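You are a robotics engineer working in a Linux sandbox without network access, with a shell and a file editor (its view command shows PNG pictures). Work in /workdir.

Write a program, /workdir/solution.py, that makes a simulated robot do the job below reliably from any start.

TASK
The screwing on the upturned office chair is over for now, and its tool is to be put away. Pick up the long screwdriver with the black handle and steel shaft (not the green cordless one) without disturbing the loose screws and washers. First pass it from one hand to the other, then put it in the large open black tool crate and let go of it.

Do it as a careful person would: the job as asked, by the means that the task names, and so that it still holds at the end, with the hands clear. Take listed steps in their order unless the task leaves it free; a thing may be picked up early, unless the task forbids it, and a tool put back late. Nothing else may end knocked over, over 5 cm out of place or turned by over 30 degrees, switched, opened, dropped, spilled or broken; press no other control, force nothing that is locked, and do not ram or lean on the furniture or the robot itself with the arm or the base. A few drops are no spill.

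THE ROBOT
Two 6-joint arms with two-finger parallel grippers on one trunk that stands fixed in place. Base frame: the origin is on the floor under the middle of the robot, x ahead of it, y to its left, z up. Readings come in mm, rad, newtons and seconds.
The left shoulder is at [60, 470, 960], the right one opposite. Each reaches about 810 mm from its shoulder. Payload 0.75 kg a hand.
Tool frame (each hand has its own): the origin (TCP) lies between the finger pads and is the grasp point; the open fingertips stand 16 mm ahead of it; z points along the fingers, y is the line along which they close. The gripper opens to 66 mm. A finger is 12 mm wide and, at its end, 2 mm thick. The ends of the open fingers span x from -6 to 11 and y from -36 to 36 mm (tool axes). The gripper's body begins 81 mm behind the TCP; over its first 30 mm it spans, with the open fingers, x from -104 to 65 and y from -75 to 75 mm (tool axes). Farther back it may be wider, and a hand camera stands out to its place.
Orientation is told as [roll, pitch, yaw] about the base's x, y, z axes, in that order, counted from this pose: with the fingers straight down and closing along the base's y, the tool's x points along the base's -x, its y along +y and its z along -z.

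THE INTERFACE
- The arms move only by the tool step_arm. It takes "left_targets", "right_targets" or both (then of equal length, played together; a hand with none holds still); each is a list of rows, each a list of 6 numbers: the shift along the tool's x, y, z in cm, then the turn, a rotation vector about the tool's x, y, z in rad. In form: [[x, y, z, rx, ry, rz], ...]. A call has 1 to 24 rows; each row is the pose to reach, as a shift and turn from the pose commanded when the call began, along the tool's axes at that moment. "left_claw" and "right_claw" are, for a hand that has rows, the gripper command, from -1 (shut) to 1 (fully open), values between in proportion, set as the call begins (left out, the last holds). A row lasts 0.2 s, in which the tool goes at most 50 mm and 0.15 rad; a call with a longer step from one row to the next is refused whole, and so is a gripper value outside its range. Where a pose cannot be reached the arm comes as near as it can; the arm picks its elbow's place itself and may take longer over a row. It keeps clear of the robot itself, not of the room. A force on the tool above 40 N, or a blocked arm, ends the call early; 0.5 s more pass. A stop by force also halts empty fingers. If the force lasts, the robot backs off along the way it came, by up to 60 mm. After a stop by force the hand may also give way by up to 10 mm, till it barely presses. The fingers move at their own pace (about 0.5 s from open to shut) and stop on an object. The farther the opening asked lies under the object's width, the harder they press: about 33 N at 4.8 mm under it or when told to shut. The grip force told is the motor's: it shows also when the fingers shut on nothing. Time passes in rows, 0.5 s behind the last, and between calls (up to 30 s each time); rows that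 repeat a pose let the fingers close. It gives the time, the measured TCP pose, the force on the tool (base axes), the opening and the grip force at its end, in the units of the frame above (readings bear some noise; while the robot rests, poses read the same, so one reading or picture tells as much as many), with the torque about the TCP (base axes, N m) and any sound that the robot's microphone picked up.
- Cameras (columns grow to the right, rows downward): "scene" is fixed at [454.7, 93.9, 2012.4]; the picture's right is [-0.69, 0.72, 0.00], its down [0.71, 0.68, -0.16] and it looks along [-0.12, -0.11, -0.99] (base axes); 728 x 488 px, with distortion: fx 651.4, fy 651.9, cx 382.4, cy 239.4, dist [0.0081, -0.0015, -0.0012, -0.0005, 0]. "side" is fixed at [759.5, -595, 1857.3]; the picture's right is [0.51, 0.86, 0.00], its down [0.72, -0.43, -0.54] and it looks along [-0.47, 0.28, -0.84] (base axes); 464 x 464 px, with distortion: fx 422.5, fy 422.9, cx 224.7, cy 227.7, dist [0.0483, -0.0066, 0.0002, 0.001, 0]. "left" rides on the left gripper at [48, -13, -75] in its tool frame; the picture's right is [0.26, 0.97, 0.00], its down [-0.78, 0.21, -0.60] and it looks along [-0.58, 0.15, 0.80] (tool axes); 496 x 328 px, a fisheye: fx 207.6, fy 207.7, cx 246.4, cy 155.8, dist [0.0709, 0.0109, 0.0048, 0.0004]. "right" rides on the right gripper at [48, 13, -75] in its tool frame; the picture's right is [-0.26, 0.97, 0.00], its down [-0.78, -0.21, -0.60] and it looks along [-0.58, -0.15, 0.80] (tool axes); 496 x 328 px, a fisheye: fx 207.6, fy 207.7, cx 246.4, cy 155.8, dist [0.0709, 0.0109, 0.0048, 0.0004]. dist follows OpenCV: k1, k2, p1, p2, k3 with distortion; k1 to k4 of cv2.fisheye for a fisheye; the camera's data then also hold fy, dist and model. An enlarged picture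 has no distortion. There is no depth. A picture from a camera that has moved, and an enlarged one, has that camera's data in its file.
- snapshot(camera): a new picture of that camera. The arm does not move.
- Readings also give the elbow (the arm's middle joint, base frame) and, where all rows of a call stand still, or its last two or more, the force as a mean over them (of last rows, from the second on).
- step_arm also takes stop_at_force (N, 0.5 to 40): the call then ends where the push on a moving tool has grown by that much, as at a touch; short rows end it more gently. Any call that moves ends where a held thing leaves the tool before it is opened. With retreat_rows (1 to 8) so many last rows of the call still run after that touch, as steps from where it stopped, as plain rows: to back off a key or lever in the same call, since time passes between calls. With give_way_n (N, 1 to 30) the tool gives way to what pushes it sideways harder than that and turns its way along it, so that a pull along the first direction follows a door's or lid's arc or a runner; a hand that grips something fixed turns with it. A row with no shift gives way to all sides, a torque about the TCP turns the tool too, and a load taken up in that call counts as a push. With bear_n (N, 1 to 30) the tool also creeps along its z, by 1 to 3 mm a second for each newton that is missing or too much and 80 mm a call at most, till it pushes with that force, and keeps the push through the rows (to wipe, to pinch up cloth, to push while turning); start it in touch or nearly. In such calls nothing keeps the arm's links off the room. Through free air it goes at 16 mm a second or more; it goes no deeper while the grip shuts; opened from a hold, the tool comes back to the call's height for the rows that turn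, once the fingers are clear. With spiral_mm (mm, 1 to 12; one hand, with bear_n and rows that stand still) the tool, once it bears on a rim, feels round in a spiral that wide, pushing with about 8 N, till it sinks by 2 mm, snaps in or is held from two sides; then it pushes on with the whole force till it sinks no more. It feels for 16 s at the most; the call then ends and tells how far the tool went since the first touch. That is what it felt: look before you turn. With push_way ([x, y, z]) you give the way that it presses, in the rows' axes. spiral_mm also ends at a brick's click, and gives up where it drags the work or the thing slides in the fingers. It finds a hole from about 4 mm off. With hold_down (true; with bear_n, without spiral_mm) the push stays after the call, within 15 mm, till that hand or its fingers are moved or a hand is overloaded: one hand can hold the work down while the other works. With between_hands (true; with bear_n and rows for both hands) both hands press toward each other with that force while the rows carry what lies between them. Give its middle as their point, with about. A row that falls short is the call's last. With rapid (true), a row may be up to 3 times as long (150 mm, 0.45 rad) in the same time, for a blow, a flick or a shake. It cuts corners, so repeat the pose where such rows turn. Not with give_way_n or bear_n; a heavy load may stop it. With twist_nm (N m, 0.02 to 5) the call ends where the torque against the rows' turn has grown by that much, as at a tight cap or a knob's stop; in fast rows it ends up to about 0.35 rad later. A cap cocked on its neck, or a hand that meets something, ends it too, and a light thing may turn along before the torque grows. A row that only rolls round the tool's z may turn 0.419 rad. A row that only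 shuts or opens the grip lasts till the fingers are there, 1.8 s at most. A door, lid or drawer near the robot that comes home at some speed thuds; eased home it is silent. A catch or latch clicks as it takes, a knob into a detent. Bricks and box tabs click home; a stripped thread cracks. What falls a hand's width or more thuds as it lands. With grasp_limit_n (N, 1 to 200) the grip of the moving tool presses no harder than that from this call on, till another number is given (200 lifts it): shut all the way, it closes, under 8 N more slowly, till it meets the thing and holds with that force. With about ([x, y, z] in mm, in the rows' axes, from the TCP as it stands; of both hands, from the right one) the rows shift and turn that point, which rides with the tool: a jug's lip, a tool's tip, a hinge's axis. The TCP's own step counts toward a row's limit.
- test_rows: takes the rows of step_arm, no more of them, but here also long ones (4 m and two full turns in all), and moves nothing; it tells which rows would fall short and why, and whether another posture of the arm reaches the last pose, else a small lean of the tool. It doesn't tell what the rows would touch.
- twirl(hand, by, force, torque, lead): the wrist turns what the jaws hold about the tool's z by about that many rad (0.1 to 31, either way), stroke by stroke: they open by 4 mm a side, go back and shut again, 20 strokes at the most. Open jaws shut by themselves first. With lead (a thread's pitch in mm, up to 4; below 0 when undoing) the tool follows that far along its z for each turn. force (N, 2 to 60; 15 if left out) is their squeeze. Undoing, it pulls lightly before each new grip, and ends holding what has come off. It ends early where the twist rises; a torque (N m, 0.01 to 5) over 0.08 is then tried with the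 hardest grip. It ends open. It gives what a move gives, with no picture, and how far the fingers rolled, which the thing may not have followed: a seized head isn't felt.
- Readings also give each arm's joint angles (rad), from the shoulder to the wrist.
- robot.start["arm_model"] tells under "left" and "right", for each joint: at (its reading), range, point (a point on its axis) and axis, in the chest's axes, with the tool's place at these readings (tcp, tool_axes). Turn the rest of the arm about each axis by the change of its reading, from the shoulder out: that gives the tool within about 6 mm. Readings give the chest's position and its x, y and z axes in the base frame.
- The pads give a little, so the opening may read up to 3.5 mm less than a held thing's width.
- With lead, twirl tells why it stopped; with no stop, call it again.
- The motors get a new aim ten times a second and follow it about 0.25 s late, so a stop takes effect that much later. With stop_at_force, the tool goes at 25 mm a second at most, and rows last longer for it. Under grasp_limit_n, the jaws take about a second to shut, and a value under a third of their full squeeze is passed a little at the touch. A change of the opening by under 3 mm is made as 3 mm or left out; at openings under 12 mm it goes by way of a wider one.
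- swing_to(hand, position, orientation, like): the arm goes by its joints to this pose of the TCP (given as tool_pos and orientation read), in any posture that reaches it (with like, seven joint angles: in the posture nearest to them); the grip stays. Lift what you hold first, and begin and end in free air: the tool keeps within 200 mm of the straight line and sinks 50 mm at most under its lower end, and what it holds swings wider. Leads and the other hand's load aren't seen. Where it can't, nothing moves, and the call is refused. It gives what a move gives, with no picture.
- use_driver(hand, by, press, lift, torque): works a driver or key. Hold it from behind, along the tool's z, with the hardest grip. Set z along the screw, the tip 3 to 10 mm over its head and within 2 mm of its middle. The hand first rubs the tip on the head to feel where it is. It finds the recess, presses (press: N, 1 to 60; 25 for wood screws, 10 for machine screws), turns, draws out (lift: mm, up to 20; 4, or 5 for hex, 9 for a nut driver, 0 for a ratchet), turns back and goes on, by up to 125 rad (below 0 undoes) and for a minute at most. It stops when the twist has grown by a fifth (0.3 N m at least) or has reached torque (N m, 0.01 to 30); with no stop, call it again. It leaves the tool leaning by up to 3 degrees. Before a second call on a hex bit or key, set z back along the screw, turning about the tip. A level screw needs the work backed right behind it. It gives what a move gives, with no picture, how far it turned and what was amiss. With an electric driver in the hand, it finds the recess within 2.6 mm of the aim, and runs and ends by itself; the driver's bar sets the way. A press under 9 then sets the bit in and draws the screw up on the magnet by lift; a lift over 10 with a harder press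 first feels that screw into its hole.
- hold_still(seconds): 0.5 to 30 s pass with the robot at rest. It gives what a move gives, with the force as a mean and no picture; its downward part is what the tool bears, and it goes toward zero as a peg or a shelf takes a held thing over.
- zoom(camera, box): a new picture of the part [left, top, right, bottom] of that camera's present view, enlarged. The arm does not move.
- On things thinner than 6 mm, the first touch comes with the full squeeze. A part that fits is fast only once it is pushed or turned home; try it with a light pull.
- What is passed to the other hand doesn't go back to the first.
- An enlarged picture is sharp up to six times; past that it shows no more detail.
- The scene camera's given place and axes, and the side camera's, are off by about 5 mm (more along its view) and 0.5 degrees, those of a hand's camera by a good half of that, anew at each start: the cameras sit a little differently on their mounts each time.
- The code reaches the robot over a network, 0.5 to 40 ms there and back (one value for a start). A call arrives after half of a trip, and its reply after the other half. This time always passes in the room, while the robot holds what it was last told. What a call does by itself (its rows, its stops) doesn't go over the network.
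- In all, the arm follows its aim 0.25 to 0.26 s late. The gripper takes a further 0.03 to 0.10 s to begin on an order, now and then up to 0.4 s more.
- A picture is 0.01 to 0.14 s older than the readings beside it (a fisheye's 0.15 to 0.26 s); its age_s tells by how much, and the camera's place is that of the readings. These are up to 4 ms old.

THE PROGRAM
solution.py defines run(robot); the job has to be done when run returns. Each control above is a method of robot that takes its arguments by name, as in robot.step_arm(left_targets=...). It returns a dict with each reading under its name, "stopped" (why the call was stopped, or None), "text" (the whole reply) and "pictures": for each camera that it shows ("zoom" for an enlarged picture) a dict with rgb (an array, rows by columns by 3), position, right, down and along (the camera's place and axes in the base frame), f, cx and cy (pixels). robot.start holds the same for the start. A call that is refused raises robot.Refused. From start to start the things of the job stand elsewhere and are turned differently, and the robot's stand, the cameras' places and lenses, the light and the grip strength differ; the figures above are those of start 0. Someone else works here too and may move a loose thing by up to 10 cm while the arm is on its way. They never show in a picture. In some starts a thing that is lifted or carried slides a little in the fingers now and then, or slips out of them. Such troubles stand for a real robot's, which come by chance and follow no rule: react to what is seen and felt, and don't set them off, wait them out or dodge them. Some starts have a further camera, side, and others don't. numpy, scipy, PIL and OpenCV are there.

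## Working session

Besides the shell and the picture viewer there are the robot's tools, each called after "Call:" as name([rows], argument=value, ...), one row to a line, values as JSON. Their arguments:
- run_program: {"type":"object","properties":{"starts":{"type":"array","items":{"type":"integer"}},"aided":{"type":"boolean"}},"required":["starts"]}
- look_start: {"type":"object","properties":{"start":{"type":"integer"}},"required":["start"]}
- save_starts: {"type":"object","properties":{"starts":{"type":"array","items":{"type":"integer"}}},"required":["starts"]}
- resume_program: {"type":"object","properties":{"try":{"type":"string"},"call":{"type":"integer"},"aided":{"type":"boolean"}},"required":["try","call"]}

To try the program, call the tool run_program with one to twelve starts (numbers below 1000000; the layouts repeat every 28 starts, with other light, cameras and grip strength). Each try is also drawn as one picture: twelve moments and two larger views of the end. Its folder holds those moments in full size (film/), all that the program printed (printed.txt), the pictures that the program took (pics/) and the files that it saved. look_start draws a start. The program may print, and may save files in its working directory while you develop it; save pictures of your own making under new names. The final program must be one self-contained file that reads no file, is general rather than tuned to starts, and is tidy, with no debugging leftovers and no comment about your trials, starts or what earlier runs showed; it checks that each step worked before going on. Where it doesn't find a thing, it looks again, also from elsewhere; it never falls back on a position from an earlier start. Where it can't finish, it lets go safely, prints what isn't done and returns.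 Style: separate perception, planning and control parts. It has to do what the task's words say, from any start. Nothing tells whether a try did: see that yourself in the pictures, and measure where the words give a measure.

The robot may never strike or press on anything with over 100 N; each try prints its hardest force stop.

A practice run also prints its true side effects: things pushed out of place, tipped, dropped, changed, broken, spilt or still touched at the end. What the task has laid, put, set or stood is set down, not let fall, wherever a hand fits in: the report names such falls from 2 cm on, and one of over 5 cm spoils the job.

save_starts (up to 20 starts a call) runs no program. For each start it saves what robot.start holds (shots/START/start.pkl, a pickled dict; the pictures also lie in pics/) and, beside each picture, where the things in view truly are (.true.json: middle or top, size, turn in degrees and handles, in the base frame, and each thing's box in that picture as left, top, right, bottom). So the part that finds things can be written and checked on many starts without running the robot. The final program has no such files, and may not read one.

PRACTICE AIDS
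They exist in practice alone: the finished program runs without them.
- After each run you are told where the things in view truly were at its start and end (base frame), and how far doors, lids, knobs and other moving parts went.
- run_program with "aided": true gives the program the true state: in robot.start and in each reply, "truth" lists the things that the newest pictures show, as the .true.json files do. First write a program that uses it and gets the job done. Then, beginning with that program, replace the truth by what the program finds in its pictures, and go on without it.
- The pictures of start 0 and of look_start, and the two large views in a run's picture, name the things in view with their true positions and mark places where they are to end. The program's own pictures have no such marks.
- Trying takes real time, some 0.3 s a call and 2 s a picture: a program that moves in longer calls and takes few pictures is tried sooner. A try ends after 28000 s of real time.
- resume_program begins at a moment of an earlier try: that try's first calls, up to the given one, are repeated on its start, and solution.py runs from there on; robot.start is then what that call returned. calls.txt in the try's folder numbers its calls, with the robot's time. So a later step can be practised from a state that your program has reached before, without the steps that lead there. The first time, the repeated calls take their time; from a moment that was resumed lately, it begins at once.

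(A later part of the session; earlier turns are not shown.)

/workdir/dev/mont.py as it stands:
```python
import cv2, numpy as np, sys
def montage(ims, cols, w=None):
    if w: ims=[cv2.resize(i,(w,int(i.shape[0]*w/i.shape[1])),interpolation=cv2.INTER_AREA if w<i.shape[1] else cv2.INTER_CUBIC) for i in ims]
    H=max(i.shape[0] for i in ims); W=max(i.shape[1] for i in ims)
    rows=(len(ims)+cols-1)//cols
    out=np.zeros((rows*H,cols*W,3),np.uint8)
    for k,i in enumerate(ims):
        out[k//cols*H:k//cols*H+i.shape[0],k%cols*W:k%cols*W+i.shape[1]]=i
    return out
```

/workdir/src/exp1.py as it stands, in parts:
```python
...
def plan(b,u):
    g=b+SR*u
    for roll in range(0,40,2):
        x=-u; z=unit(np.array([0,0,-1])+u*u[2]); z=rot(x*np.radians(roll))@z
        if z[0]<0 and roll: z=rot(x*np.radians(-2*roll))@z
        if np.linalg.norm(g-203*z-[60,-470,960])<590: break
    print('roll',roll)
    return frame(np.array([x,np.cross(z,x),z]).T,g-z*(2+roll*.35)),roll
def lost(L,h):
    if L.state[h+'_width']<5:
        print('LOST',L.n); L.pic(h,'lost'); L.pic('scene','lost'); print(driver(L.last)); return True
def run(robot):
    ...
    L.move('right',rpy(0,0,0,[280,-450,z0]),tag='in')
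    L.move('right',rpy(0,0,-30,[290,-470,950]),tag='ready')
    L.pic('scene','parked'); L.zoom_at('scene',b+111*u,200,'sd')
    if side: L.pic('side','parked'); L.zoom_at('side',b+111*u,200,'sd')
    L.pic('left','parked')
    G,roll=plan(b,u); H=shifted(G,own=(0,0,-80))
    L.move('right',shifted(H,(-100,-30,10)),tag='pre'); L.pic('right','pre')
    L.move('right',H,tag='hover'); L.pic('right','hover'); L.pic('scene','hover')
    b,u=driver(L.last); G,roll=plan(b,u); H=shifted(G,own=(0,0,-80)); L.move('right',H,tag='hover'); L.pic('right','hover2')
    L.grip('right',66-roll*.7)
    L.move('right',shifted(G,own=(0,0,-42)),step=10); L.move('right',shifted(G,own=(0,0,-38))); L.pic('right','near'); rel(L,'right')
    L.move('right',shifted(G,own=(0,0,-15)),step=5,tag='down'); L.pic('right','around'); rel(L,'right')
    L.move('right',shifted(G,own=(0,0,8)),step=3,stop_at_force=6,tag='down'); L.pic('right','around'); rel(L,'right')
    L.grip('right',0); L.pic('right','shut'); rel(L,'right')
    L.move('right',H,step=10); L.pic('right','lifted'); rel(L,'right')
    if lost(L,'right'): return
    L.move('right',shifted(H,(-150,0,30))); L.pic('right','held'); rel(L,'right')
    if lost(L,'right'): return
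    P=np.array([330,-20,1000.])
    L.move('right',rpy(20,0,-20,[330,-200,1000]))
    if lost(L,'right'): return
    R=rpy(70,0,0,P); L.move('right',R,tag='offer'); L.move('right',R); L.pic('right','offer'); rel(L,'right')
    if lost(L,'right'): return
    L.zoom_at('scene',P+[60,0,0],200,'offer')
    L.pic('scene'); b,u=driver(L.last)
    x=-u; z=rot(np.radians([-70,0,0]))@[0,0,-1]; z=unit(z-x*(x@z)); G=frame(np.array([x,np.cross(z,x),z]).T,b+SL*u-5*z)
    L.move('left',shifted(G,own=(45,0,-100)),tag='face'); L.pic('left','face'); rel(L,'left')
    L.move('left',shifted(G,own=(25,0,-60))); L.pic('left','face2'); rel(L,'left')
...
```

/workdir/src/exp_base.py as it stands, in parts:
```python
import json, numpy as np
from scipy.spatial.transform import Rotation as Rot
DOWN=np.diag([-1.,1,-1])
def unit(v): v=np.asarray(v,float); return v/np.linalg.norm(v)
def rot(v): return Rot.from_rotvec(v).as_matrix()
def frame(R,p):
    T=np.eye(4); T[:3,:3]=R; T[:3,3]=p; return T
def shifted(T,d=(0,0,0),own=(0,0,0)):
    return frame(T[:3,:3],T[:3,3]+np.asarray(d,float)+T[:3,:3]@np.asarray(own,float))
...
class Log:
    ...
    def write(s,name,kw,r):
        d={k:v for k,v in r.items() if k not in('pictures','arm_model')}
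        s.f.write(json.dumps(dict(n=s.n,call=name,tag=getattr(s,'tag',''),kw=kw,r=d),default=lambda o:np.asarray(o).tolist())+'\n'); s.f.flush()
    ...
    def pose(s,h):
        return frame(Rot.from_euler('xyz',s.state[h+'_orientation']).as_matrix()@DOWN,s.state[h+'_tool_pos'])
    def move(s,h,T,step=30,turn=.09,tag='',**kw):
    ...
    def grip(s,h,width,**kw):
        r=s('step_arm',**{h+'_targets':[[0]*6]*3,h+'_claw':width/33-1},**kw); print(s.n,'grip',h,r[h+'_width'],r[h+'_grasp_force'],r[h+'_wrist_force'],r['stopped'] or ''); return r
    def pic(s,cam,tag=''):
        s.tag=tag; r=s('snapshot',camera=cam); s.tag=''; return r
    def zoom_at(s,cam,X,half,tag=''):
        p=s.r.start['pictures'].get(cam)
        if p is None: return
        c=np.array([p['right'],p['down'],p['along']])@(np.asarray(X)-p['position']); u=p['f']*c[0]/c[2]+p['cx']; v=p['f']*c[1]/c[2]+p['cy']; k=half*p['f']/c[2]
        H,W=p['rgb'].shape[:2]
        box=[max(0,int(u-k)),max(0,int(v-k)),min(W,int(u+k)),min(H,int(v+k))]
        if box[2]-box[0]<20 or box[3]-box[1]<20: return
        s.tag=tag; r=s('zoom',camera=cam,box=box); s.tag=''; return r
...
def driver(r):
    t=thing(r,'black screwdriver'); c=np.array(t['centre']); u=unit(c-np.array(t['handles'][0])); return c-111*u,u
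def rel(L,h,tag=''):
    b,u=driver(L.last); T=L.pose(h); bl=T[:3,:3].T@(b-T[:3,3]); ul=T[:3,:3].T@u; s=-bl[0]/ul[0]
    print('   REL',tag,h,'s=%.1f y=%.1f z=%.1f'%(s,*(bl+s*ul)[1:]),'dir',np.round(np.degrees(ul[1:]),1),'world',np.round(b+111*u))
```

Call:
run_program(starts=[9,2,7,12], aided=true)

```text
start 9: the program ran to its end; ended at 29 s after 29 calls; force stops 0; side effects: none; picture: runs/005_start9/film.png
truly, at the start (base frame, mm): black screwdriver middle [693.0, -270.0, 838.0], turned -147.0 degrees; open tool crate middle [372.0, 256.0, 800.0], turned 96.0 degrees; castor middle [647.0, 46.0, 1269.0], turned -90.0 degrees; wheels of the front left castor middle [647.0, 44.0, 1282.0], turned to -0.0 degrees (shut 0.0, open 360.0)
truly, at the end (base frame, mm): black screwdriver middle [697.0, -268.0, 838.0], turned -151.0 degrees; open tool crate middle [372.0, 256.0, 800.0], turned 96.0 degrees; washer middle [719.0, -149.0, 826.0], turned -90.0 degrees; cross-head screw middle [704.0, -131.0, 829.0], turned -62.0 degrees; cross-head screw middle [715.0, -137.0, 829.0], turned -77.0 degrees; scrap of clear wrapping film middle [616.0, -325.0, 830.0], its own corners [[596.0, -288.0, 825.0], [586.0, -356.0, 825.0], [635.0, -359.0, 825.0], [644.0, -300.0, 825.0]], 87% lying open; front right plate thread middle [745.0, -231.0, 790.0], slid to -0.0 (shut 0.0, open 0.0); long cross-head screw middle [706.0, -108.0, 829.0], turned -37.0 degrees; cross-head screw middle [665.0, -365.0, 815.0], turned -90.0 degrees; tilt tension knob middle [790.0, -146.0, 911.0], turned to 360.0 degrees (shut 0.0, open 1080.0); chair seat middle [820.0, -160.0, 787.0], turned -90.0 degrees; tilt housing middle [832.0, -153.0, 856.0], turned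 to -0.0 degrees (shut 0.0, open 14.0); front left plate thread middle [755.0, -61.0, 790.0], slid to -0.0 (shut 0.0, open 0.0); tilt mechanism middle [861.0, -153.0, 847.0], turned -93.0 degrees; cross-head screw middle [799.0, -374.0, 815.0], turned -90.0 degrees; cross-head screw middle [804.0, -58.0, 829.0], turned 18.0 degrees
truly, parts that move: wheels of the front left castor turns from 0 (shut) to 360 (open) degrees: -0 at the start, -0 to -0 on the way, -0 at the end; wheels of the front right castor turns from 0 (shut) to 360 (open) degrees: -0 at the start, -0 to -0 on the way, -0 at the end; front right castor socket turns from 0 (shut) to 360 (open) degrees: 0 at the start, 0 to 0 on the way, 0 at the end; front right plate thread slides from 0 (shut) to 0 (open) mm: -0 at the start, -0 to -0 on the way, -0 at the end; tilt tension knob turns from 0 (shut) to 1080 (open) degrees: 360 at the start, 360 to 360 on the way, 360 at the end; tilt housing turns from 0 (shut) to 14 (open) degrees: -0 at the start, -0 to -0 on the way, -0 at the end; front left plate thread slides from 0 (shut) to 0 (open) mm: -0 at the start, -0 to -0 on the way, -0 at the end
1 park left err [ 0.7 -0.4 -2. ] [-0.7  0.6  0.3] F [10.9, -3.7, 7.0] w 66.0 0.1 
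2 in right err [ 0.5  0.4 -1.6] [-0.7  0.3  0. ] F [11.7, 0.1, 2.9] w 66.0 0.0 
3 ready right err [-0.5  0.2  5.3] [-0.1 -1.   0.3] F [1.4, 1.3, 8.1] w 66.0 0.1 
roll 20
9 pre right err [-0.3 -3.8 -6.5] [-0.3  1.  -0.4] F [-16.6, -7.5, -2.7] w 66.0 0.0 
11 hover right err [1.  2.6 0.2] [-0.2 -0.   0.2] F [-29.8, -11.0, -5.6] w 66.0 0.1 
roll 20
14 hover right err [ 1.1  0.1 -2.8] [-0.2  0.1  0.1] F [12.9, 5.8, 5.7] w 66.0 0.0 
16 grip right 52.0 0.2 [12.4, 6.3, 4.4] 
17  right err [-2.1 -3.9  4. ] [ 0.1  0.3 -0.2] F [-20.4, -9.5, 0.0] w 52.0 0.0 
18  right err [0.5 1.1 0.5] [ 0.  -0.6 -0. ] F [-14.9, -5.5, 1.3] w 52.0 0.1 
   REL  right s=32.6 y=-1.5 z=47.1 dir [-0.1  0.3] world [ 693. -270.  838.]
20 down right err [ 1.5 -0.  -0.2] [-0.1 -0.  -0. ] F [-30.1, -13.3, -0.8] w 52.0 0.1 
   REL  right s=33.8 y=-1.1 z=23.4 dir [-0.   0.1] world [ 693. -270.  838.]
22 down right err [-4.8 -4.7 19.7] [-0.2  0.2 -0. ] F [-10.2, -4.1, -2.6] w 52.0 0.0 stopped in row 4 (right hand): the force on the tool changed by as much as was asked; the commanded pose now lies on the row's line, as far along as the tool got
   REL  right s=33.8 y=-0.5 z=21.8 dir [-0.   0.1] world [ 693. -270.  838.]
24 grip right 25.8 24.0 [-6.9, -3.2, 0.8] 
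   REL  right s=33.4 y=-0.1 z=22.3 dir [-0.   0.1] world [ 694. -270.  839.]
26  right err [ 13.3  11.  -63. ] [-0.5  1.1 -0.1] F [-22.0, -10.4, -3.6] w 0.0 18.9 stopped in row 4 (right hand): the held thing left the tool; the commanded pose is now the measured one
   REL  right s=32.2 y=14.4 z=26.6 dir [-2.9 -1.2] world [ 697. -268.  838.]
LOST 27
(array([ 643.26716092, -170.93422618,  841.46663478]), array([ 0.48407963, -0.87446643, -0.03123094]))

start 2: the program ran to its end; ended at 30 s after 29 calls; force stops 0; side effects: none; picture: runs/005_start2/film.png
truly, at the start (base frame, mm): black screwdriver middle [643.0, -370.0, 838.0], turned -147.0 degrees; open tool crate middle [313.0, 102.0, 800.0], turned 87.0 degrees; castor middle [597.0, -54.0, 1269.0], turned -90.0 degrees; wheels of the front left castor middle [597.0, -56.0, 1282.0], turned to -0.0 degrees (shut 0.0, open 360.0); cross-head screw middle [708.0, -60.0, 815.0], turned -90.0 degrees; long cross-head screw middle [656.0, -208.0, 829.0], turned -37.0 degrees; right bench drawer middle [385.0, -121.0, 623.0], slid to 0.0 (shut 0.0, open 330.0); cross-head screw middle [654.0, -231.0, 829.0], turned -62.0 degrees
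truly, at the end (base frame, mm): black screwdriver middle [643.0, -370.0, 838.0], turned -147.0 degrees; open tool crate middle [313.0, 102.0, 800.0], turned 87.0 degrees; washer middle [669.0, -249.0, 826.0], turned -90.0 degrees; cross-head screw middle [654.0, -231.0, 829.0], turned -62.0 degrees; cross-head screw middle [665.0, -237.0, 829.0], turned -77.0 degrees; long cross-head screw middle [656.0, -208.0, 829.0], turned -37.0 degrees; tilt tension knob middle [740.0, -246.0, 911.0], turned to 360.0 degrees (shut 0.0, open 1080.0); scrap of clear wrapping film middle [566.0, -425.0, 830.0], its own corners [[546.0, -388.0, 825.0], [536.0, -456.0, 825.0], [585.0, -459.0, 825.0], [594.0, -400.0, 825.0]], 87% lying open; cross-head screw middle [615.0, -465.0, 815.0], turned -90.0 degrees; tilt housing middle [782.0, -253.0, 856.0], turned to -0.0 degrees (shut 0.0, open 14.0); chair seat middle [770.0, -260.0, 787.0], turned -90.0 degrees; tilt mechanism middle [811.0, -253.0, 847.0], turned -93.0 degrees; front left plate thread middle [705.0, -161.0, 790.0], slid to -0.0 (shut 0.0, open 0.0); cross-head screw middle [754.0, -158.0, 829.0], turned 18.0 degrees; gas lift middle [820.0, -253.0, 992.0], turned -90.0 degrees; cross-head screw middle [773.0, -160.0, 829.0], turned -11.0 degrees
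truly, parts that move: wheels of the front left castor turns from 0 (shut) to 360 (open) degrees: -0 at the start, -0 to -0 on the way, -0 at the end; right bench drawer slides from 0 (shut) to 330 (open) mm: 0 at the start, 0 to 0 on the way, 0 at the end; wheels of the front right castor turns from 0 (shut) to 360 (open) degrees: -0 at the start, -0 to -0 on the way, -0 at the end; front right castor socket turns from 0 (shut) to 360 (open) degrees: 0 at the start, 0 to 0 on the way, 0 at the end; tilt tension knob turns from 0 (shut) to 1080 (open) degrees: 360 at the start, 360 to 360 on the way, 360 at the end; tilt housing turns from 0 (shut) to 14 (open) degrees: -0 at the start, -0 to -0 on the way, -0 at the end; front left plate thread slides from 0 (shut) to 0 (open) mm: -0 at the start, -0 to -0 on the way, -0 at the end; front right plate thread slides from 0 (shut) to 0 (open) mm: -0 at the start, -0 to -0 on the way, -0 at the end
1 park left err [ 3.2  1.3 -1.6] [-1.1 -0.   0.1] F [12.0, -2.9, 2.9] w 66.0 0.0 
2 in right err [-4.5  0.  -3.6] [-0.6  0.8  0.1] F [-9.4, -2.8, -9.0] w 66.0 0.1 
3 ready right err [6.4 0.4 5.5] [-0.2 -1.1  0.3] F [2.0, 1.2, 7.3] w 66.0 0.0 
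roll 0
9 pre right err [-1.8 -4.1 -7.6] [-0.2  0.8 -0.4] F [-19.2, -5.6, -4.1] w 66.0 0.1 
11 hover right err [ 2.7  0.7 -1.8] [ 0.1  0.3 -0. ] F [-35.2, -10.9, -7.3] w 66.0 0.0 
roll 0
14 hover right err [ -1.    0.1 -14.2] [-0.5  1.4  0. ] F [28.1, 7.2, 3.1] w 66.0 0.0 
16 grip right 66.0 0.0 [16.7, 3.7, 0.3] 
17  right err [ 1.  -0.1 -4. ] [-0.4  0.5 -0.1] F [35.7, 10.5, 2.3] w 66.0 0.0 
18  right err [-2.   0.5 -0.6] [ 0.2 -0.1 -0.1] F [35.1, 10.3, 0.7] w 66.0 0.0 
   REL  right s=31.5 y=1.3 z=39.3 dir [ 0.1 -0.1] world [ 643. -370.  838.]
20 down right err [ 2.5  0.8 16.7] [ 0.4 -1.5 -0. ] F [-24.0, -6.7, -4.0] w 66.0 0.0 
   REL  right s=33.4 y=-3.4 z=33.6 dir [-0.   0.4] world [ 643. -370.  838.]
22 down right err [ 2.6  0.2 41.7] [ 0.5 -1.3  0.1] F [-27.6, -7.6, -4.9] w 66.0 0.2 stopped in row 5 (right hand): the force on the tool changed by as much as was asked; the commanded pose now lies on the row's line, as far along as the tool got
   REL  right s=33.2 y=-3.2 z=35.6 dir [-0.1  0.3] world [ 643. -370.  838.]
24 grip right 0.0 14.3 [-27.9, -8.7, -4.1] 
   REL  right s=33.0 y=-3.4 z=37.1 dir [-0.1  0.3] world [ 643. -370.  838.]
26  right err [0.3 0.9 0.9] [ 0.2 -0.3  0.3] F [-31.6, -9.6, -6.6] w 0.0 15.0 
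   REL  right s=32.4 y=-1.3 z=82.9 dir [-0.3  0. ] world [ 643. -370.  838.]
LOST 27
(array([ 583.88675395, -276.11425627,  841.47724977]), array([ 0.53255177, -0.84581751, -0.03132657]))

start 7: the program ran to its end; ended at 30 s after 29 calls; force stops 0; side effects: none; picture: runs/005_start7/film.png
truly, at the start (base frame, mm): black screwdriver middle [693.0, -320.0, 838.0], turned -147.0 degrees; open tool crate middle [388.0, 89.0, 800.0], turned -77.0 degrees; castor middle [647.0, -4.0, 1269.0], turned -90.0 degrees; wheels of the front left castor middle [647.0, -6.0, 1282.0], turned to -0.0 degrees (shut 0.0, open 360.0)
truly, at the end (base frame, mm): black screwdriver middle [673.0, -332.0, 840.0], turned -159.0 degrees; open tool crate middle [388.0, 89.0, 800.0], turned -77.0 degrees; washer middle [719.0, -199.0, 826.0], turned -90.0 degrees; cross-head screw middle [704.0, -181.0, 829.0], turned -62.0 degrees; cross-head screw middle [715.0, -187.0, 829.0], turned -77.0 degrees; scrap of clear wrapping film middle [616.0, -375.0, 830.0], its own corners [[596.0, -338.0, 825.0], [586.0, -406.0, 825.0], [635.0, -409.0, 825.0], [644.0, -350.0, 825.0]], 87% lying open; long cross-head screw middle [706.0, -158.0, 829.0], turned -37.0 degrees; tilt tension knob middle [790.0, -196.0, 911.0], turned to 360.0 degrees (shut 0.0, open 1080.0); cross-head screw middle [665.0, -415.0, 815.0], turned -90.0 degrees; tilt housing middle [832.0, -203.0, 856.0], turned to -0.0 degrees (shut 0.0, open 14.0); chair seat middle [820.0, -210.0, 787.0], turned -90.0 degrees; front left plate thread middle [755.0, -111.0, 790.0], slid to -0.0 (shut 0.0, open 0.0); tilt mechanism middle [861.0, -203.0, 847.0], turned -93.0 degrees; cross-head screw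 middle [804.0, -108.0, 829.0], turned 18.0 degrees; cross-head screw middle [799.0, -424.0, 815.0], turned -90.0 degrees; cross-head screw middle [823.0, -110.0, 829.0], turned -11.0 degrees
truly, parts that move: wheels of the front left castor turns from 0 (shut) to 360 (open) degrees: -0 at the start, -0 to -0 on the way, -0 at the end; wheels of the front right castor turns from 0 (shut) to 360 (open) degrees: -0 at the start, -0 to -0 on the way, -0 at the end; front right castor socket turns from 0 (shut) to 360 (open) degrees: 0 at the start, 0 to 0 on the way, 0 at the end; tilt tension knob turns from 0 (shut) to 1080 (open) degrees: 360 at the start, 360 to 360 on the way, 360 at the end; tilt housing turns from 0 (shut) to 14 (open) degrees: -0 at the start, -0 to -0 on the way, -0 at the end; front left plate thread slides from 0 (shut) to 0 (open) mm: -0 at the start, -0 to -0 on the way, -0 at the end
1 park left err [ 1.8  0.6 -0.9] [-1.   0.4  0.4] F [12.8, -3.3, 5.0] w 66.0 0.2 
2 in right err [ 1.4 -1.5 -0.4] [-0.7  0.4 -0.3] F [7.4, -0.5, 6.4] w 66.0 0.1 
3 ready right err [1.  1.3 4.5] [-0.2 -0.9  0.5] F [-0.1, 1.3, 7.4] w 66.0 0.1 
roll 14
9 pre right err [-3.  -4.1 -7.1] [-0.1  0.6 -0.3] F [-18.1, -5.7, -3.0] w 66.0 0.1 
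11 hover right err [ 1.7  0.8 -0.7] [-0.1  0.4  0. ] F [-32.3, -10.6, -6.1] w 66.0 0.1 
roll 14
14 hover right err [ -0.4  -0.6 -16.9] [-0.6  1.3 -0.1] F [28.9, 8.8, 3.2] w 66.0 0.0 
16 grip right 55.9 0.0 [3.7, 0.8, -2.9] 
17  right err [ 1.4  0.1 20.8] [ 0.5 -1.7 -0.1] F [7.8, 2.2, 6.7] w 55.9 0.0 
18  right err [-0.9  0.9 -5.1] [-0.2  0.5  0. ] F [-30.7, -11.4, -3.3] w 55.9 0.0 
   REL  right s=31.9 y=1.9 z=40.0 dir [ 0.  -0.1] world [ 693. -320.  838.]
20 down right err [ 0.4 -0.2  1.4] [-0.   0.2 -0. ] F [-13.2, -5.6, 2.9] w 55.9 0.0 
   REL  right s=33.3 y=-0.5 z=23.2 dir [ 0.  -0.1] world [ 693. -320.  838.]
22 down right err [-3.  -3.1 23.9] [ 0.2 -0.1 -0.1] F [4.1, 1.5, -0.4] w 55.9 0.1 stopped in row 4 (right hand): the force on the tool changed by as much as was asked; the commanded pose now lies on the row's line, as far along as the tool got
   REL  right s=33.3 y=-1.8 z=23.1 dir [ 0.1 -0.1] world [ 693. -320.  838.]
24 grip right 25.2 28.4 [25.0, 7.9, 8.2] 
   REL  right s=33.0 y=-2.6 z=26.7 dir [-3.7 -2.8] world [ 689. -323.  841.]
26  right err [  6.4   7.4 -42.1] [-0.1  0.9  0.1] F [-27.6, -9.0, -2.9] w 0.0 21.7 stopped in row 6 (right hand): the held thing left the tool; the commanded pose is now the measured one
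   REL  right s=31.8 y=-18.2 z=35.6 dir [-1.7  0.2] world [ 673. -332.  840.]
LOST 27
(array([ 616.4764552 , -236.61651815,  845.29908232]), array([ 0.50922112, -0.85931065, -0.04773948]))

start 12: the program ran to its end; ended at 92 s after 70 calls; force stops 0; side effects: none; picture: runs/005_start12/film.png
truly, at the start (base frame, mm): black screwdriver middle [693.0, -370.0, 838.0], turned -147.0 degrees; open tool crate middle [370.0, 76.0, 800.0], turned -84.0 degrees; castor middle [647.0, -54.0, 1269.0], turned -90.0 degrees; wheels of the front left castor middle [647.0, -56.0, 1282.0], turned to -0.0 degrees (shut 0.0, open 360.0)
truly, at the end (base frame, mm): black screwdriver middle [369.0, 85.0, 769.0], turned 9.0 degrees; open tool crate middle [370.0, 76.0, 800.0], turned -84.0 degrees; scrap of clear wrapping film middle [616.0, -425.0, 830.0], its own corners [[596.0, -388.0, 825.0], [586.0, -456.0, 825.0], [635.0, -459.0, 825.0], [644.0, -400.0, 825.0]], 87% lying open; castor middle [596.0, -415.0, 1268.0], turned -90.0 degrees; wheels of the front right castor middle [596.0, -417.0, 1282.0], turned to -0.0 degrees (shut 0.0, open 360.0); cross-head screw middle [563.0, 442.0, 758.0], turned -114.0 degrees; cross-head screw middle [563.0, 400.0, 758.0], turned -82.0 degrees; cross-head screw middle [568.0, 424.0, 758.0], turned -126.0 degrees; cross-head screw middle [573.0, 375.0, 758.0], turned 174.0 degrees; red screw tray middle [580.0, 410.0, 762.0], turned -90.0 degrees; washer middle [568.0, 530.0, 755.0], turned -90.0 degrees; washer middle [563.0, 556.0, 755.0], turned -90.0 degrees; cross-head screw middle [592.0, 419.0, 758.0], turned 140.0 degrees; cross-head screw middle [665.0, -465.0, 815.0], turned -90.0 degrees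; cross-head screw middle [601.0, 377.0, 758.0], turned -54.0 degrees
truly, parts that move: wheels of the front left castor turns from 0 (shut) to 360 (open) degrees: -0 at the start, -0 to -0 on the way, 0 at the end; wheels of the front right castor turns from 0 (shut) to 360 (open) degrees: -0 at the start, -0 to -0 on the way, -0 at the end; front right plate thread slides from 0 (shut) to 0 (open) mm: -0 at the start, -0 to -0 on the way, -0 at the end; tilt tension knob turns from 0 (shut) to 1080 (open) degrees: 360 at the start, 360 to 360 on the way, 360 at the end; tilt housing turns from 0 (shut) to 14 (open) degrees: -0 at the start, -0 to -0 on the way, -0 at the end; front left plate thread slides from 0 (shut) to 0 (open) mm: -0 at the start, -0 to -0 on the way, -0 at the end; height lever turns from 0 (shut) to 25 (open) degrees: -0 at the start, -0 to -0 on the way, -0 at the end; left front armrest thread slides from 0 (shut) to 0 (open) mm: -0 at the start, -0 to -0 on the way, -0 at the end
7 0.6] [-0.6 -0.9 -0.4] F [11.0, 8.2, 0.3] w 34.8 29.9 
31 offer right err [-4.2 -3.8  6.8] [ 0.1 -0.7  0. ] F [-10.8, -11.1, 1.0] w 34.4 29.0 
32  right err [-1.5  1.6  0.9] [ 0.1 -0.2  0.4] F [-12.3, -10.1, 0.2] w 34.4 29.1 
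   REL  right s=24.2 y=4.9 z=8.6 dir [ 2.7 -2.4] world [ 415.  -10. 1008.]
36 face left err [-2.9  1.9 -2.5] [ 0.8  0.2 -0.1] F [-10.3, 9.5, 0.0] w 66.0 0.1 
   REL  left s=37.4 y=-4.8 z=104.6 dir [-0.1 -0.2] world [ 415.   -9. 1009.]
38  left err [ 0.9 -0.7  0.2] [ 0.3 -0.3 -0.3] F [-11.9, 9.6, 0.3] w 66.0 0.1 
   REL  left s=61.7 y=-0.5 z=63.2 dir [ 0.3 -0.2] world [ 415.   -9. 1009.]
40  left err [ 0.7 -0.1 -0.7] [-0.3  0.3  0.3] F [-13.0, 9.7, 1.1] w 66.0 0.1 
43  left err [-0.2  0.5  0.4] [-0.1 -0.2 -0.1] F [-11.0, 10.9, 1.7] w 66.0 0.1 
   REL  left s=84.7 y=-0.7 z=4.2 dir [1.1 0.2] world [ 416.   -9. 1009.]
45 grip left 24.4 30.5 [-11.1, 11.2, -0.8] 
   REL  left s=85.8 y=-4.8 z=4.1 dir [-1.6  0.2] world [ 415.  -11. 1012.]
   REL  right s=25.3 y=4.5 z=7.8 dir [ 3.8 -3.8] world [ 415.  -11. 1012.]
47 grip right 66.0 0.1 [1.6, 1.4, 1.3] 
48  right err [ 3.1  4.6 -9.1] [-0.8  1.   0.1] F [12.4, 11.5, -3.5] w 66.0 0.1 
   REL  left s=85.3 y=-4.7 z=4.2 dir [-1.   1.3] world [ 416.  -12. 1012.]
51  right err [-2.7 -2.5 -1.4] [ 1.4  0.2 -0.2] F [4.4, 2.6, -5.6] w 66.0 0.1 
54 over left err [ 1.  -1.8 -3.4] [0.3 0.2 0. ] F [5.9, -6.6, 2.0] w 24.3 29.7 
55  left err [ 0.1 -0.8 -4.7] [ 0.5  0.5 -0.2] F [9.2, -11.3, -0.1] w 24.3 30.1 
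   REL  left s=94.0 y=-2.8 z=10.1 dir [-1.3  0.3] world [366.  83. 915.]
57  left err [ 1.3 -1.1 14.5] [-1.1 -0.9 -0.1] F [2.3, -2.5, 5.3] w 24.3 30.1 
   REL  left s=94.6 y=-2.2 z=9.7 dir [-1.4  0.3] world [368.  83. 875.]
59  left err [ 0.4  0.5 -1.3] [-0.2 -0.1  0. ] F [-1.8, 1.7, 5.0] w 24.3 29.8 
   REL  left s=94.7 y=-1.4 z=10.4 dir [-0.7  1.1] world [368.  85. 783.]
61  left err [-0.3  1.3 22.3] [ 0.2  0.1 -0.1] F [-4.7, 5.9, 0.2] w 24.3 30.5 stopped in row 7 (left hand): the force on the tool changed by as much as was asked; the commanded pose now lies on the row's line, as far along as the tool got
    z 782.3
   REL  left s=94.9 y=-1.6 z=10.0 dir [-0.4  0.7] world [367.  86. 772.]
63 grip left 45.3 0.1 [-1.1, 1.6, -2.8] 
   REL  left s=94.6 y=-0.3 z=12.6 dir [-0.6  2.8] world [369.  85. 769.]
65  left err [ -1.5   1.8 -12.7] [ 1.1  1.  -0.1] F [0.1, -0.2, -10.1] w 45.3 0.1 
66 grip left 66.0 0.1 [6.7, -8.2, -5.3] 
68 park left err [-0.9  0.7  3.6] [-1.9 -0.8 -0. ] F [12.3, -2.6, 6.6] w 66.0 0.0
```

```bash
cd /workdir; cat > dev/dead.py <<'E'
import sys; sys.path.insert(0,'/workdir/dev'); sys.path.insert(0,'/workdir/src')
from util import *
from exp_base import *
np.set_printoptions(suppress=True,linewidth=200)
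J=[0,1,3,4,5,6]
def fk(m,q):
    T=frame(np.array(m['tool_axes']).T,np.array(m['tcp']))
    for j,a in reversed(list(zip(J,q))):
        R=rot(unit(m['axis'][j])*(a-m['at'][j])); p=np.array(m['point'][j]); T=frame(R,p-R@p)@T
    T[2,3]+=960; return T
def err(A,B): return np.r_[B[:3,3]-A[:3,3],200*Rot.from_matrix(B[:3,:3]@A[:3,:3].T).as_rotvec()]
def ik(m,T,q):
    q=np.array(q,float)
    for _ in range(20):
        A=fk(m,q); e=err(A,T)
        if np.abs(e).max()<.01: break
        Jm=np.array([err(A,fk(m,q+1e-5*np.eye(6)[k]))/1e-5 for k in range(6)]).T
        q+=np.linalg.solve(Jm.T@Jm+np.eye(6)*4,Jm.T@e)
    return q
if __name__=='__main__':
  for run in sys.argv[2:]:
    h=sys.argv[1]; s=int(run.split('start')[1]); m=pickle.load(open(f'shots/{s}/start.pkl','rb'))['arm_model'][h]
    cmd=None; print(run)
    for d in map(json.loads,open(run+'/log.jsonl')):
        r=d['r']
        if h+'_tool_pos' not in r: continue
        T=frame(Rot.from_euler('xyz',r[h+'_orientation']).as_matrix()@DOWN,r[h+'_tool_pos']); q=np.array(r[h+'_joint angles'])[J]
        if cmd is None: cmd=T; qp=q; qcp=q; continue
        rows=d['kw'].get(h+'_targets')
        if rows is None: continue
        if r['stopped']: break
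        w=np.array(rows[-1]); cmd=cmd@frame(rot(w[3:]),w[:3]*10)
        qc=ik(m,cmd,q)
        print('%3d'%d['n'],'q',np.round(q[1:3],2),'dqc',np.round((qc-qcp)*1000).astype(int),'dq',np.round((q-qp)*1000).astype(int),'lag',np.round((qc-q)*1000).astype(int),'fkerr',np.round(np.abs(err(fk(m,q),T)).max(),1),r[h+'_wrist_force'])
        qp=q;qcp=qc
E
python3 dev/dead.py right runs/005_start2 runs/005_start7 runs/005_start9
```

```text
runs/005_start2
  2 q [-0.44  1.82] dqc [1078 -169  143   -2    3 1075] dq [1085 -176  156   -9    8 1081] lag [ -7   7 -13   7  -5  -6] fkerr 0.3 [-9.4, -2.8, -9.0]
  3 q [-0.35  2.29] dqc [ -94   92  486   11 -592  429] dq [ -98   90  469    7 -593  424] lag [-3  9  4 11 -4 -1] fkerr 0.2 [2.0, 1.2, 7.3]
  9 q [0.42 1.44] dqc [ 274  764 -868   37  129  756] dq [ 269  774 -850   33  120  757] lag [  2  -1 -14  15   4  -1] fkerr 0.5 [-19.2, -5.6, -4.1]
 11 q [0.91 0.58] dqc [   9  474 -834   -1  345   18] dq [   9  488 -855    2  355   13] lag [  2 -15   6  12  -5   4] fkerr 0.8 [-35.2, -10.9, -7.3]
 14 q [0.91 0.63] dqc [  1 -28  46  -3 -23   0] dq [  2  -1  47  -3 -23   0] lag [  1 -41   6  12  -5   4] fkerr 0.2 [28.1, 7.2, 3.1]
 16 q [0.91 0.63] dqc [0 0 0 0 0 0] dq [0 0 0 0 0 0] lag [  1 -41   6  12  -5   4] fkerr 0.3 [16.7, 3.7, 0.3]
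 17 q [0.9  0.74] dqc [   1  -26  129    1 -129   -3] dq [   1   -7  107    0 -115    0] lag [  1 -60  28  13 -19   0] fkerr 0.6 [35.7, 10.5, 2.3]
 18 q [0.87 0.8 ] dqc [  0 -18  34   3 -26  -3] dq [  2 -32  61   3 -42   1] lag [ -1 -46   1  14  -3  -4] fkerr 0.2 [35.1, 10.3, 0.7]
 20 q [0.87 0.82] dqc [  1  27  23  -2 -48  -2] dq [  0  -2  22  -2 -46  -3] lag [  0 -17   2  13  -5  -3] fkerr 0.3 [-24.0, -6.7, -4.0]
runs/005_start7
  2 q [-0.44  2.13] dqc [1011 -494  492    2  -34 1014] dq [1016 -487  489   -8  -33 1022] lag [-5 -7  3 10 -1 -8] fkerr 0.5 [7.4, -0.5, 6.4]
  3 q [-0.37  2.3 ] dqc [ -90   88  183   13 -278  423] dq [ -85   74  178    7 -275  426] lag [-10   7   7  16  -5 -11] fkerr 0.3 [-0.1, 1.3, 7.4]
  9 q [0.4  1.48] dqc [ 307  766 -851  110 -132  763] dq [ 296  769 -827  108 -142  756] lag [  1   4 -16  19   6  -4] fkerr 0.7 [-18.1, -5.7, -3.0]
 11 q [0.87 0.67] dqc [   3  458 -796  -15  325   38] dq [   4  468 -809  -12  335   31] lag [ 0 -5 -3 16 -4  3] fkerr 0.4 [-32.3, -10.6, -6.1]
 14 q [0.87 0.71] dqc [  0 -22  40   1 -24  -3] dq [  0   5  42  -2 -29   2] lag [ -1 -32  -5  19   0  -2] fkerr 0.3 [28.9, 8.8, 3.2]
 16 q [0.87 0.71] dqc [0 0 0 0 0 0] dq [ 0 -1  2  0 -2  0] lag [ -1 -31  -7  19   2  -2] fkerr 0.2 [3.7, 0.8, -2.9]
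 17 q [0.87 0.72] dqc [  6  37  -1   2 -59  -2] dq [  5   1   5   2 -59  -2] lag [  1   5 -13  19   2  -2] fkerr 0.3 [7.8, 2.2, 6.7]
 18 q [0.93 0.71] dqc [ 2 43 -5  1 -7 -1] dq [  4  53 -10   0  -6   0] lag [-2 -5 -8 20  0 -3] fkerr 0.6 [-30.7, -11.4, -3.3]
 20 q [0.97 0.68] dqc [  2  38 -14   1 -32  -1] dq [  0  42 -25   1 -21   0] lag [  1  -9   3  20 -11  -4] fkerr 0.3 [-13.2, -5.6, 2.9]
runs/005_start9
  2 q [-0.44  2.13] dqc [ 810 -497  493    3  -33  809] dq [ 822 -490  493   -7  -35  822] lag [-12  -7   0  10   2 -13] fkerr 0.4 [11.7, 0.1, 2.9]
  3 q [-0.38  2.31] dqc [ -99   92  181   13 -278  419] dq [-100   70  179    8 -270  417] lag [-11  15   2  15  -6 -10] fkerr 0.2 [1.4, 1.3, 8.1]
  9 q [0.38 1.53] dqc [ 403  742 -785  116 -283  844] dq [ 393  757 -778  112 -283  843] lag [-1  0 -5 19 -6 -9] fkerr 0.1 [-16.6, -7.5, -2.7]
 11 q [0.79 0.84] dqc [ -13  397 -674  -14  258   15] dq [  -9  405 -688  -14  265   12] lag [ -5  -8   9  19 -12  -6] fkerr 0.7 [-29.8, -11.0, -5.6]
 14 q [0.79 0.85] dqc [ -4 -12  23   5 -12  -2] dq [-5  2  9  2 -5 -5] lag [ -5 -22  22  22 -20  -3] fkerr 0.5 [12.9, 5.8, 5.7]
 16 q [0.79 0.86] dqc [0 0 0 0 0 0] dq [ -2   0   7   3 -10   2] lag [ -3 -22  15  19 -10  -5] fkerr 0.9 [12.4, 6.3, 4.4]
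 17 q [0.85 0.84] dqc [  8  74 -37  -2 -40   2] dq [  4  59 -21   0 -35   0] lag [  1  -7   0  16 -15  -3] fkerr 0.4 [-20.4, -9.5, 0.0]
 18 q [0.87 0.82] dqc [  7  28 -28  -4  -5   4] dq [  7  23 -17  -5 -21   3] lag [  1  -1 -11  17   1  -3] fkerr 0.3 [-14.9, -5.5, 1.3]
 20 q [0.94 0.75] dqc [  2  66 -55   4  -2   0] dq [  2  71 -67   0   3   2] lag [ 0 -6  1 21 -4 -4] fkerr 1.2 [-30.1, -13.3, -0.8]
```

```bash
cd /workdir; python3 - <<'E'
s=open('src/exp_base.py').read()
s=s.replace("import json, numpy as np","import json, numpy as np, builtins\n_out=open('trace.txt','w')\ndef print(*a): builtins.print(*a,file=_out,flush=True)")
open('src/exp_base2.py','w').write(s)
s=open('src/exp1.py').read()
s=s.replace("<590","<580").replace("g-z*(2+roll*.35)","g-z*(roll*.3)")
s=s.replace("H=shifted(G,own=(0,0,-80)); L.move('right',H,tag='hover'); L.pic('right','hover2')","H=shifted(G,own=(0,0,-80)); L.move('right',shifted(G,own=(0,0,-62)),tag='hover'); L.pic('right','hover2')")
a=s.index("    L.move('right',shifted(G,own=(0,0,-42))"); b=s.index("    L.grip('right',0)")
s=s[:a]+'''    L.move('right',shifted(G,own=(0,0,-38)),step=10); L.pic('right','near'); rel(L,'right')
    L.move('right',shifted(G,own=(0,0,-18)),step=5,tag='down'); L.pic('right','around'); rel(L,'right')
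    for k in range(3):
        L.move('right',shifted(G,own=(0,0,3)),step=4,tag='down'); rel(L,'right')
        if (np.linalg.inv(G)@L.pose('right'))[2,3]>-3: break
    L.pic('right','around2')
'''+s[b:]
s=s.replace("P=np.array([330,-20,1000.])","P=np.array([320,-10,960.])").replace("[330,-200,1000]","[350,-180,960]").replace("shifted(H,(-150,0,30))","shifted(H,(-130,30,20))")
s=s.replace("        print('LOST',L.n);","        builtins.print('LOST',h,L.n); L('hold_still',seconds=2);").replace("print(driver(L.last)); return True","builtins.print(driver(L.last)); L.zoom_at('scene',driver(L.last)[0],250,'lost'); return True")
open('src/exp2.py','w').write(s)
E
cat src/exp_base2.py src/exp2.py > solution.py
```

```text
(no output)
```

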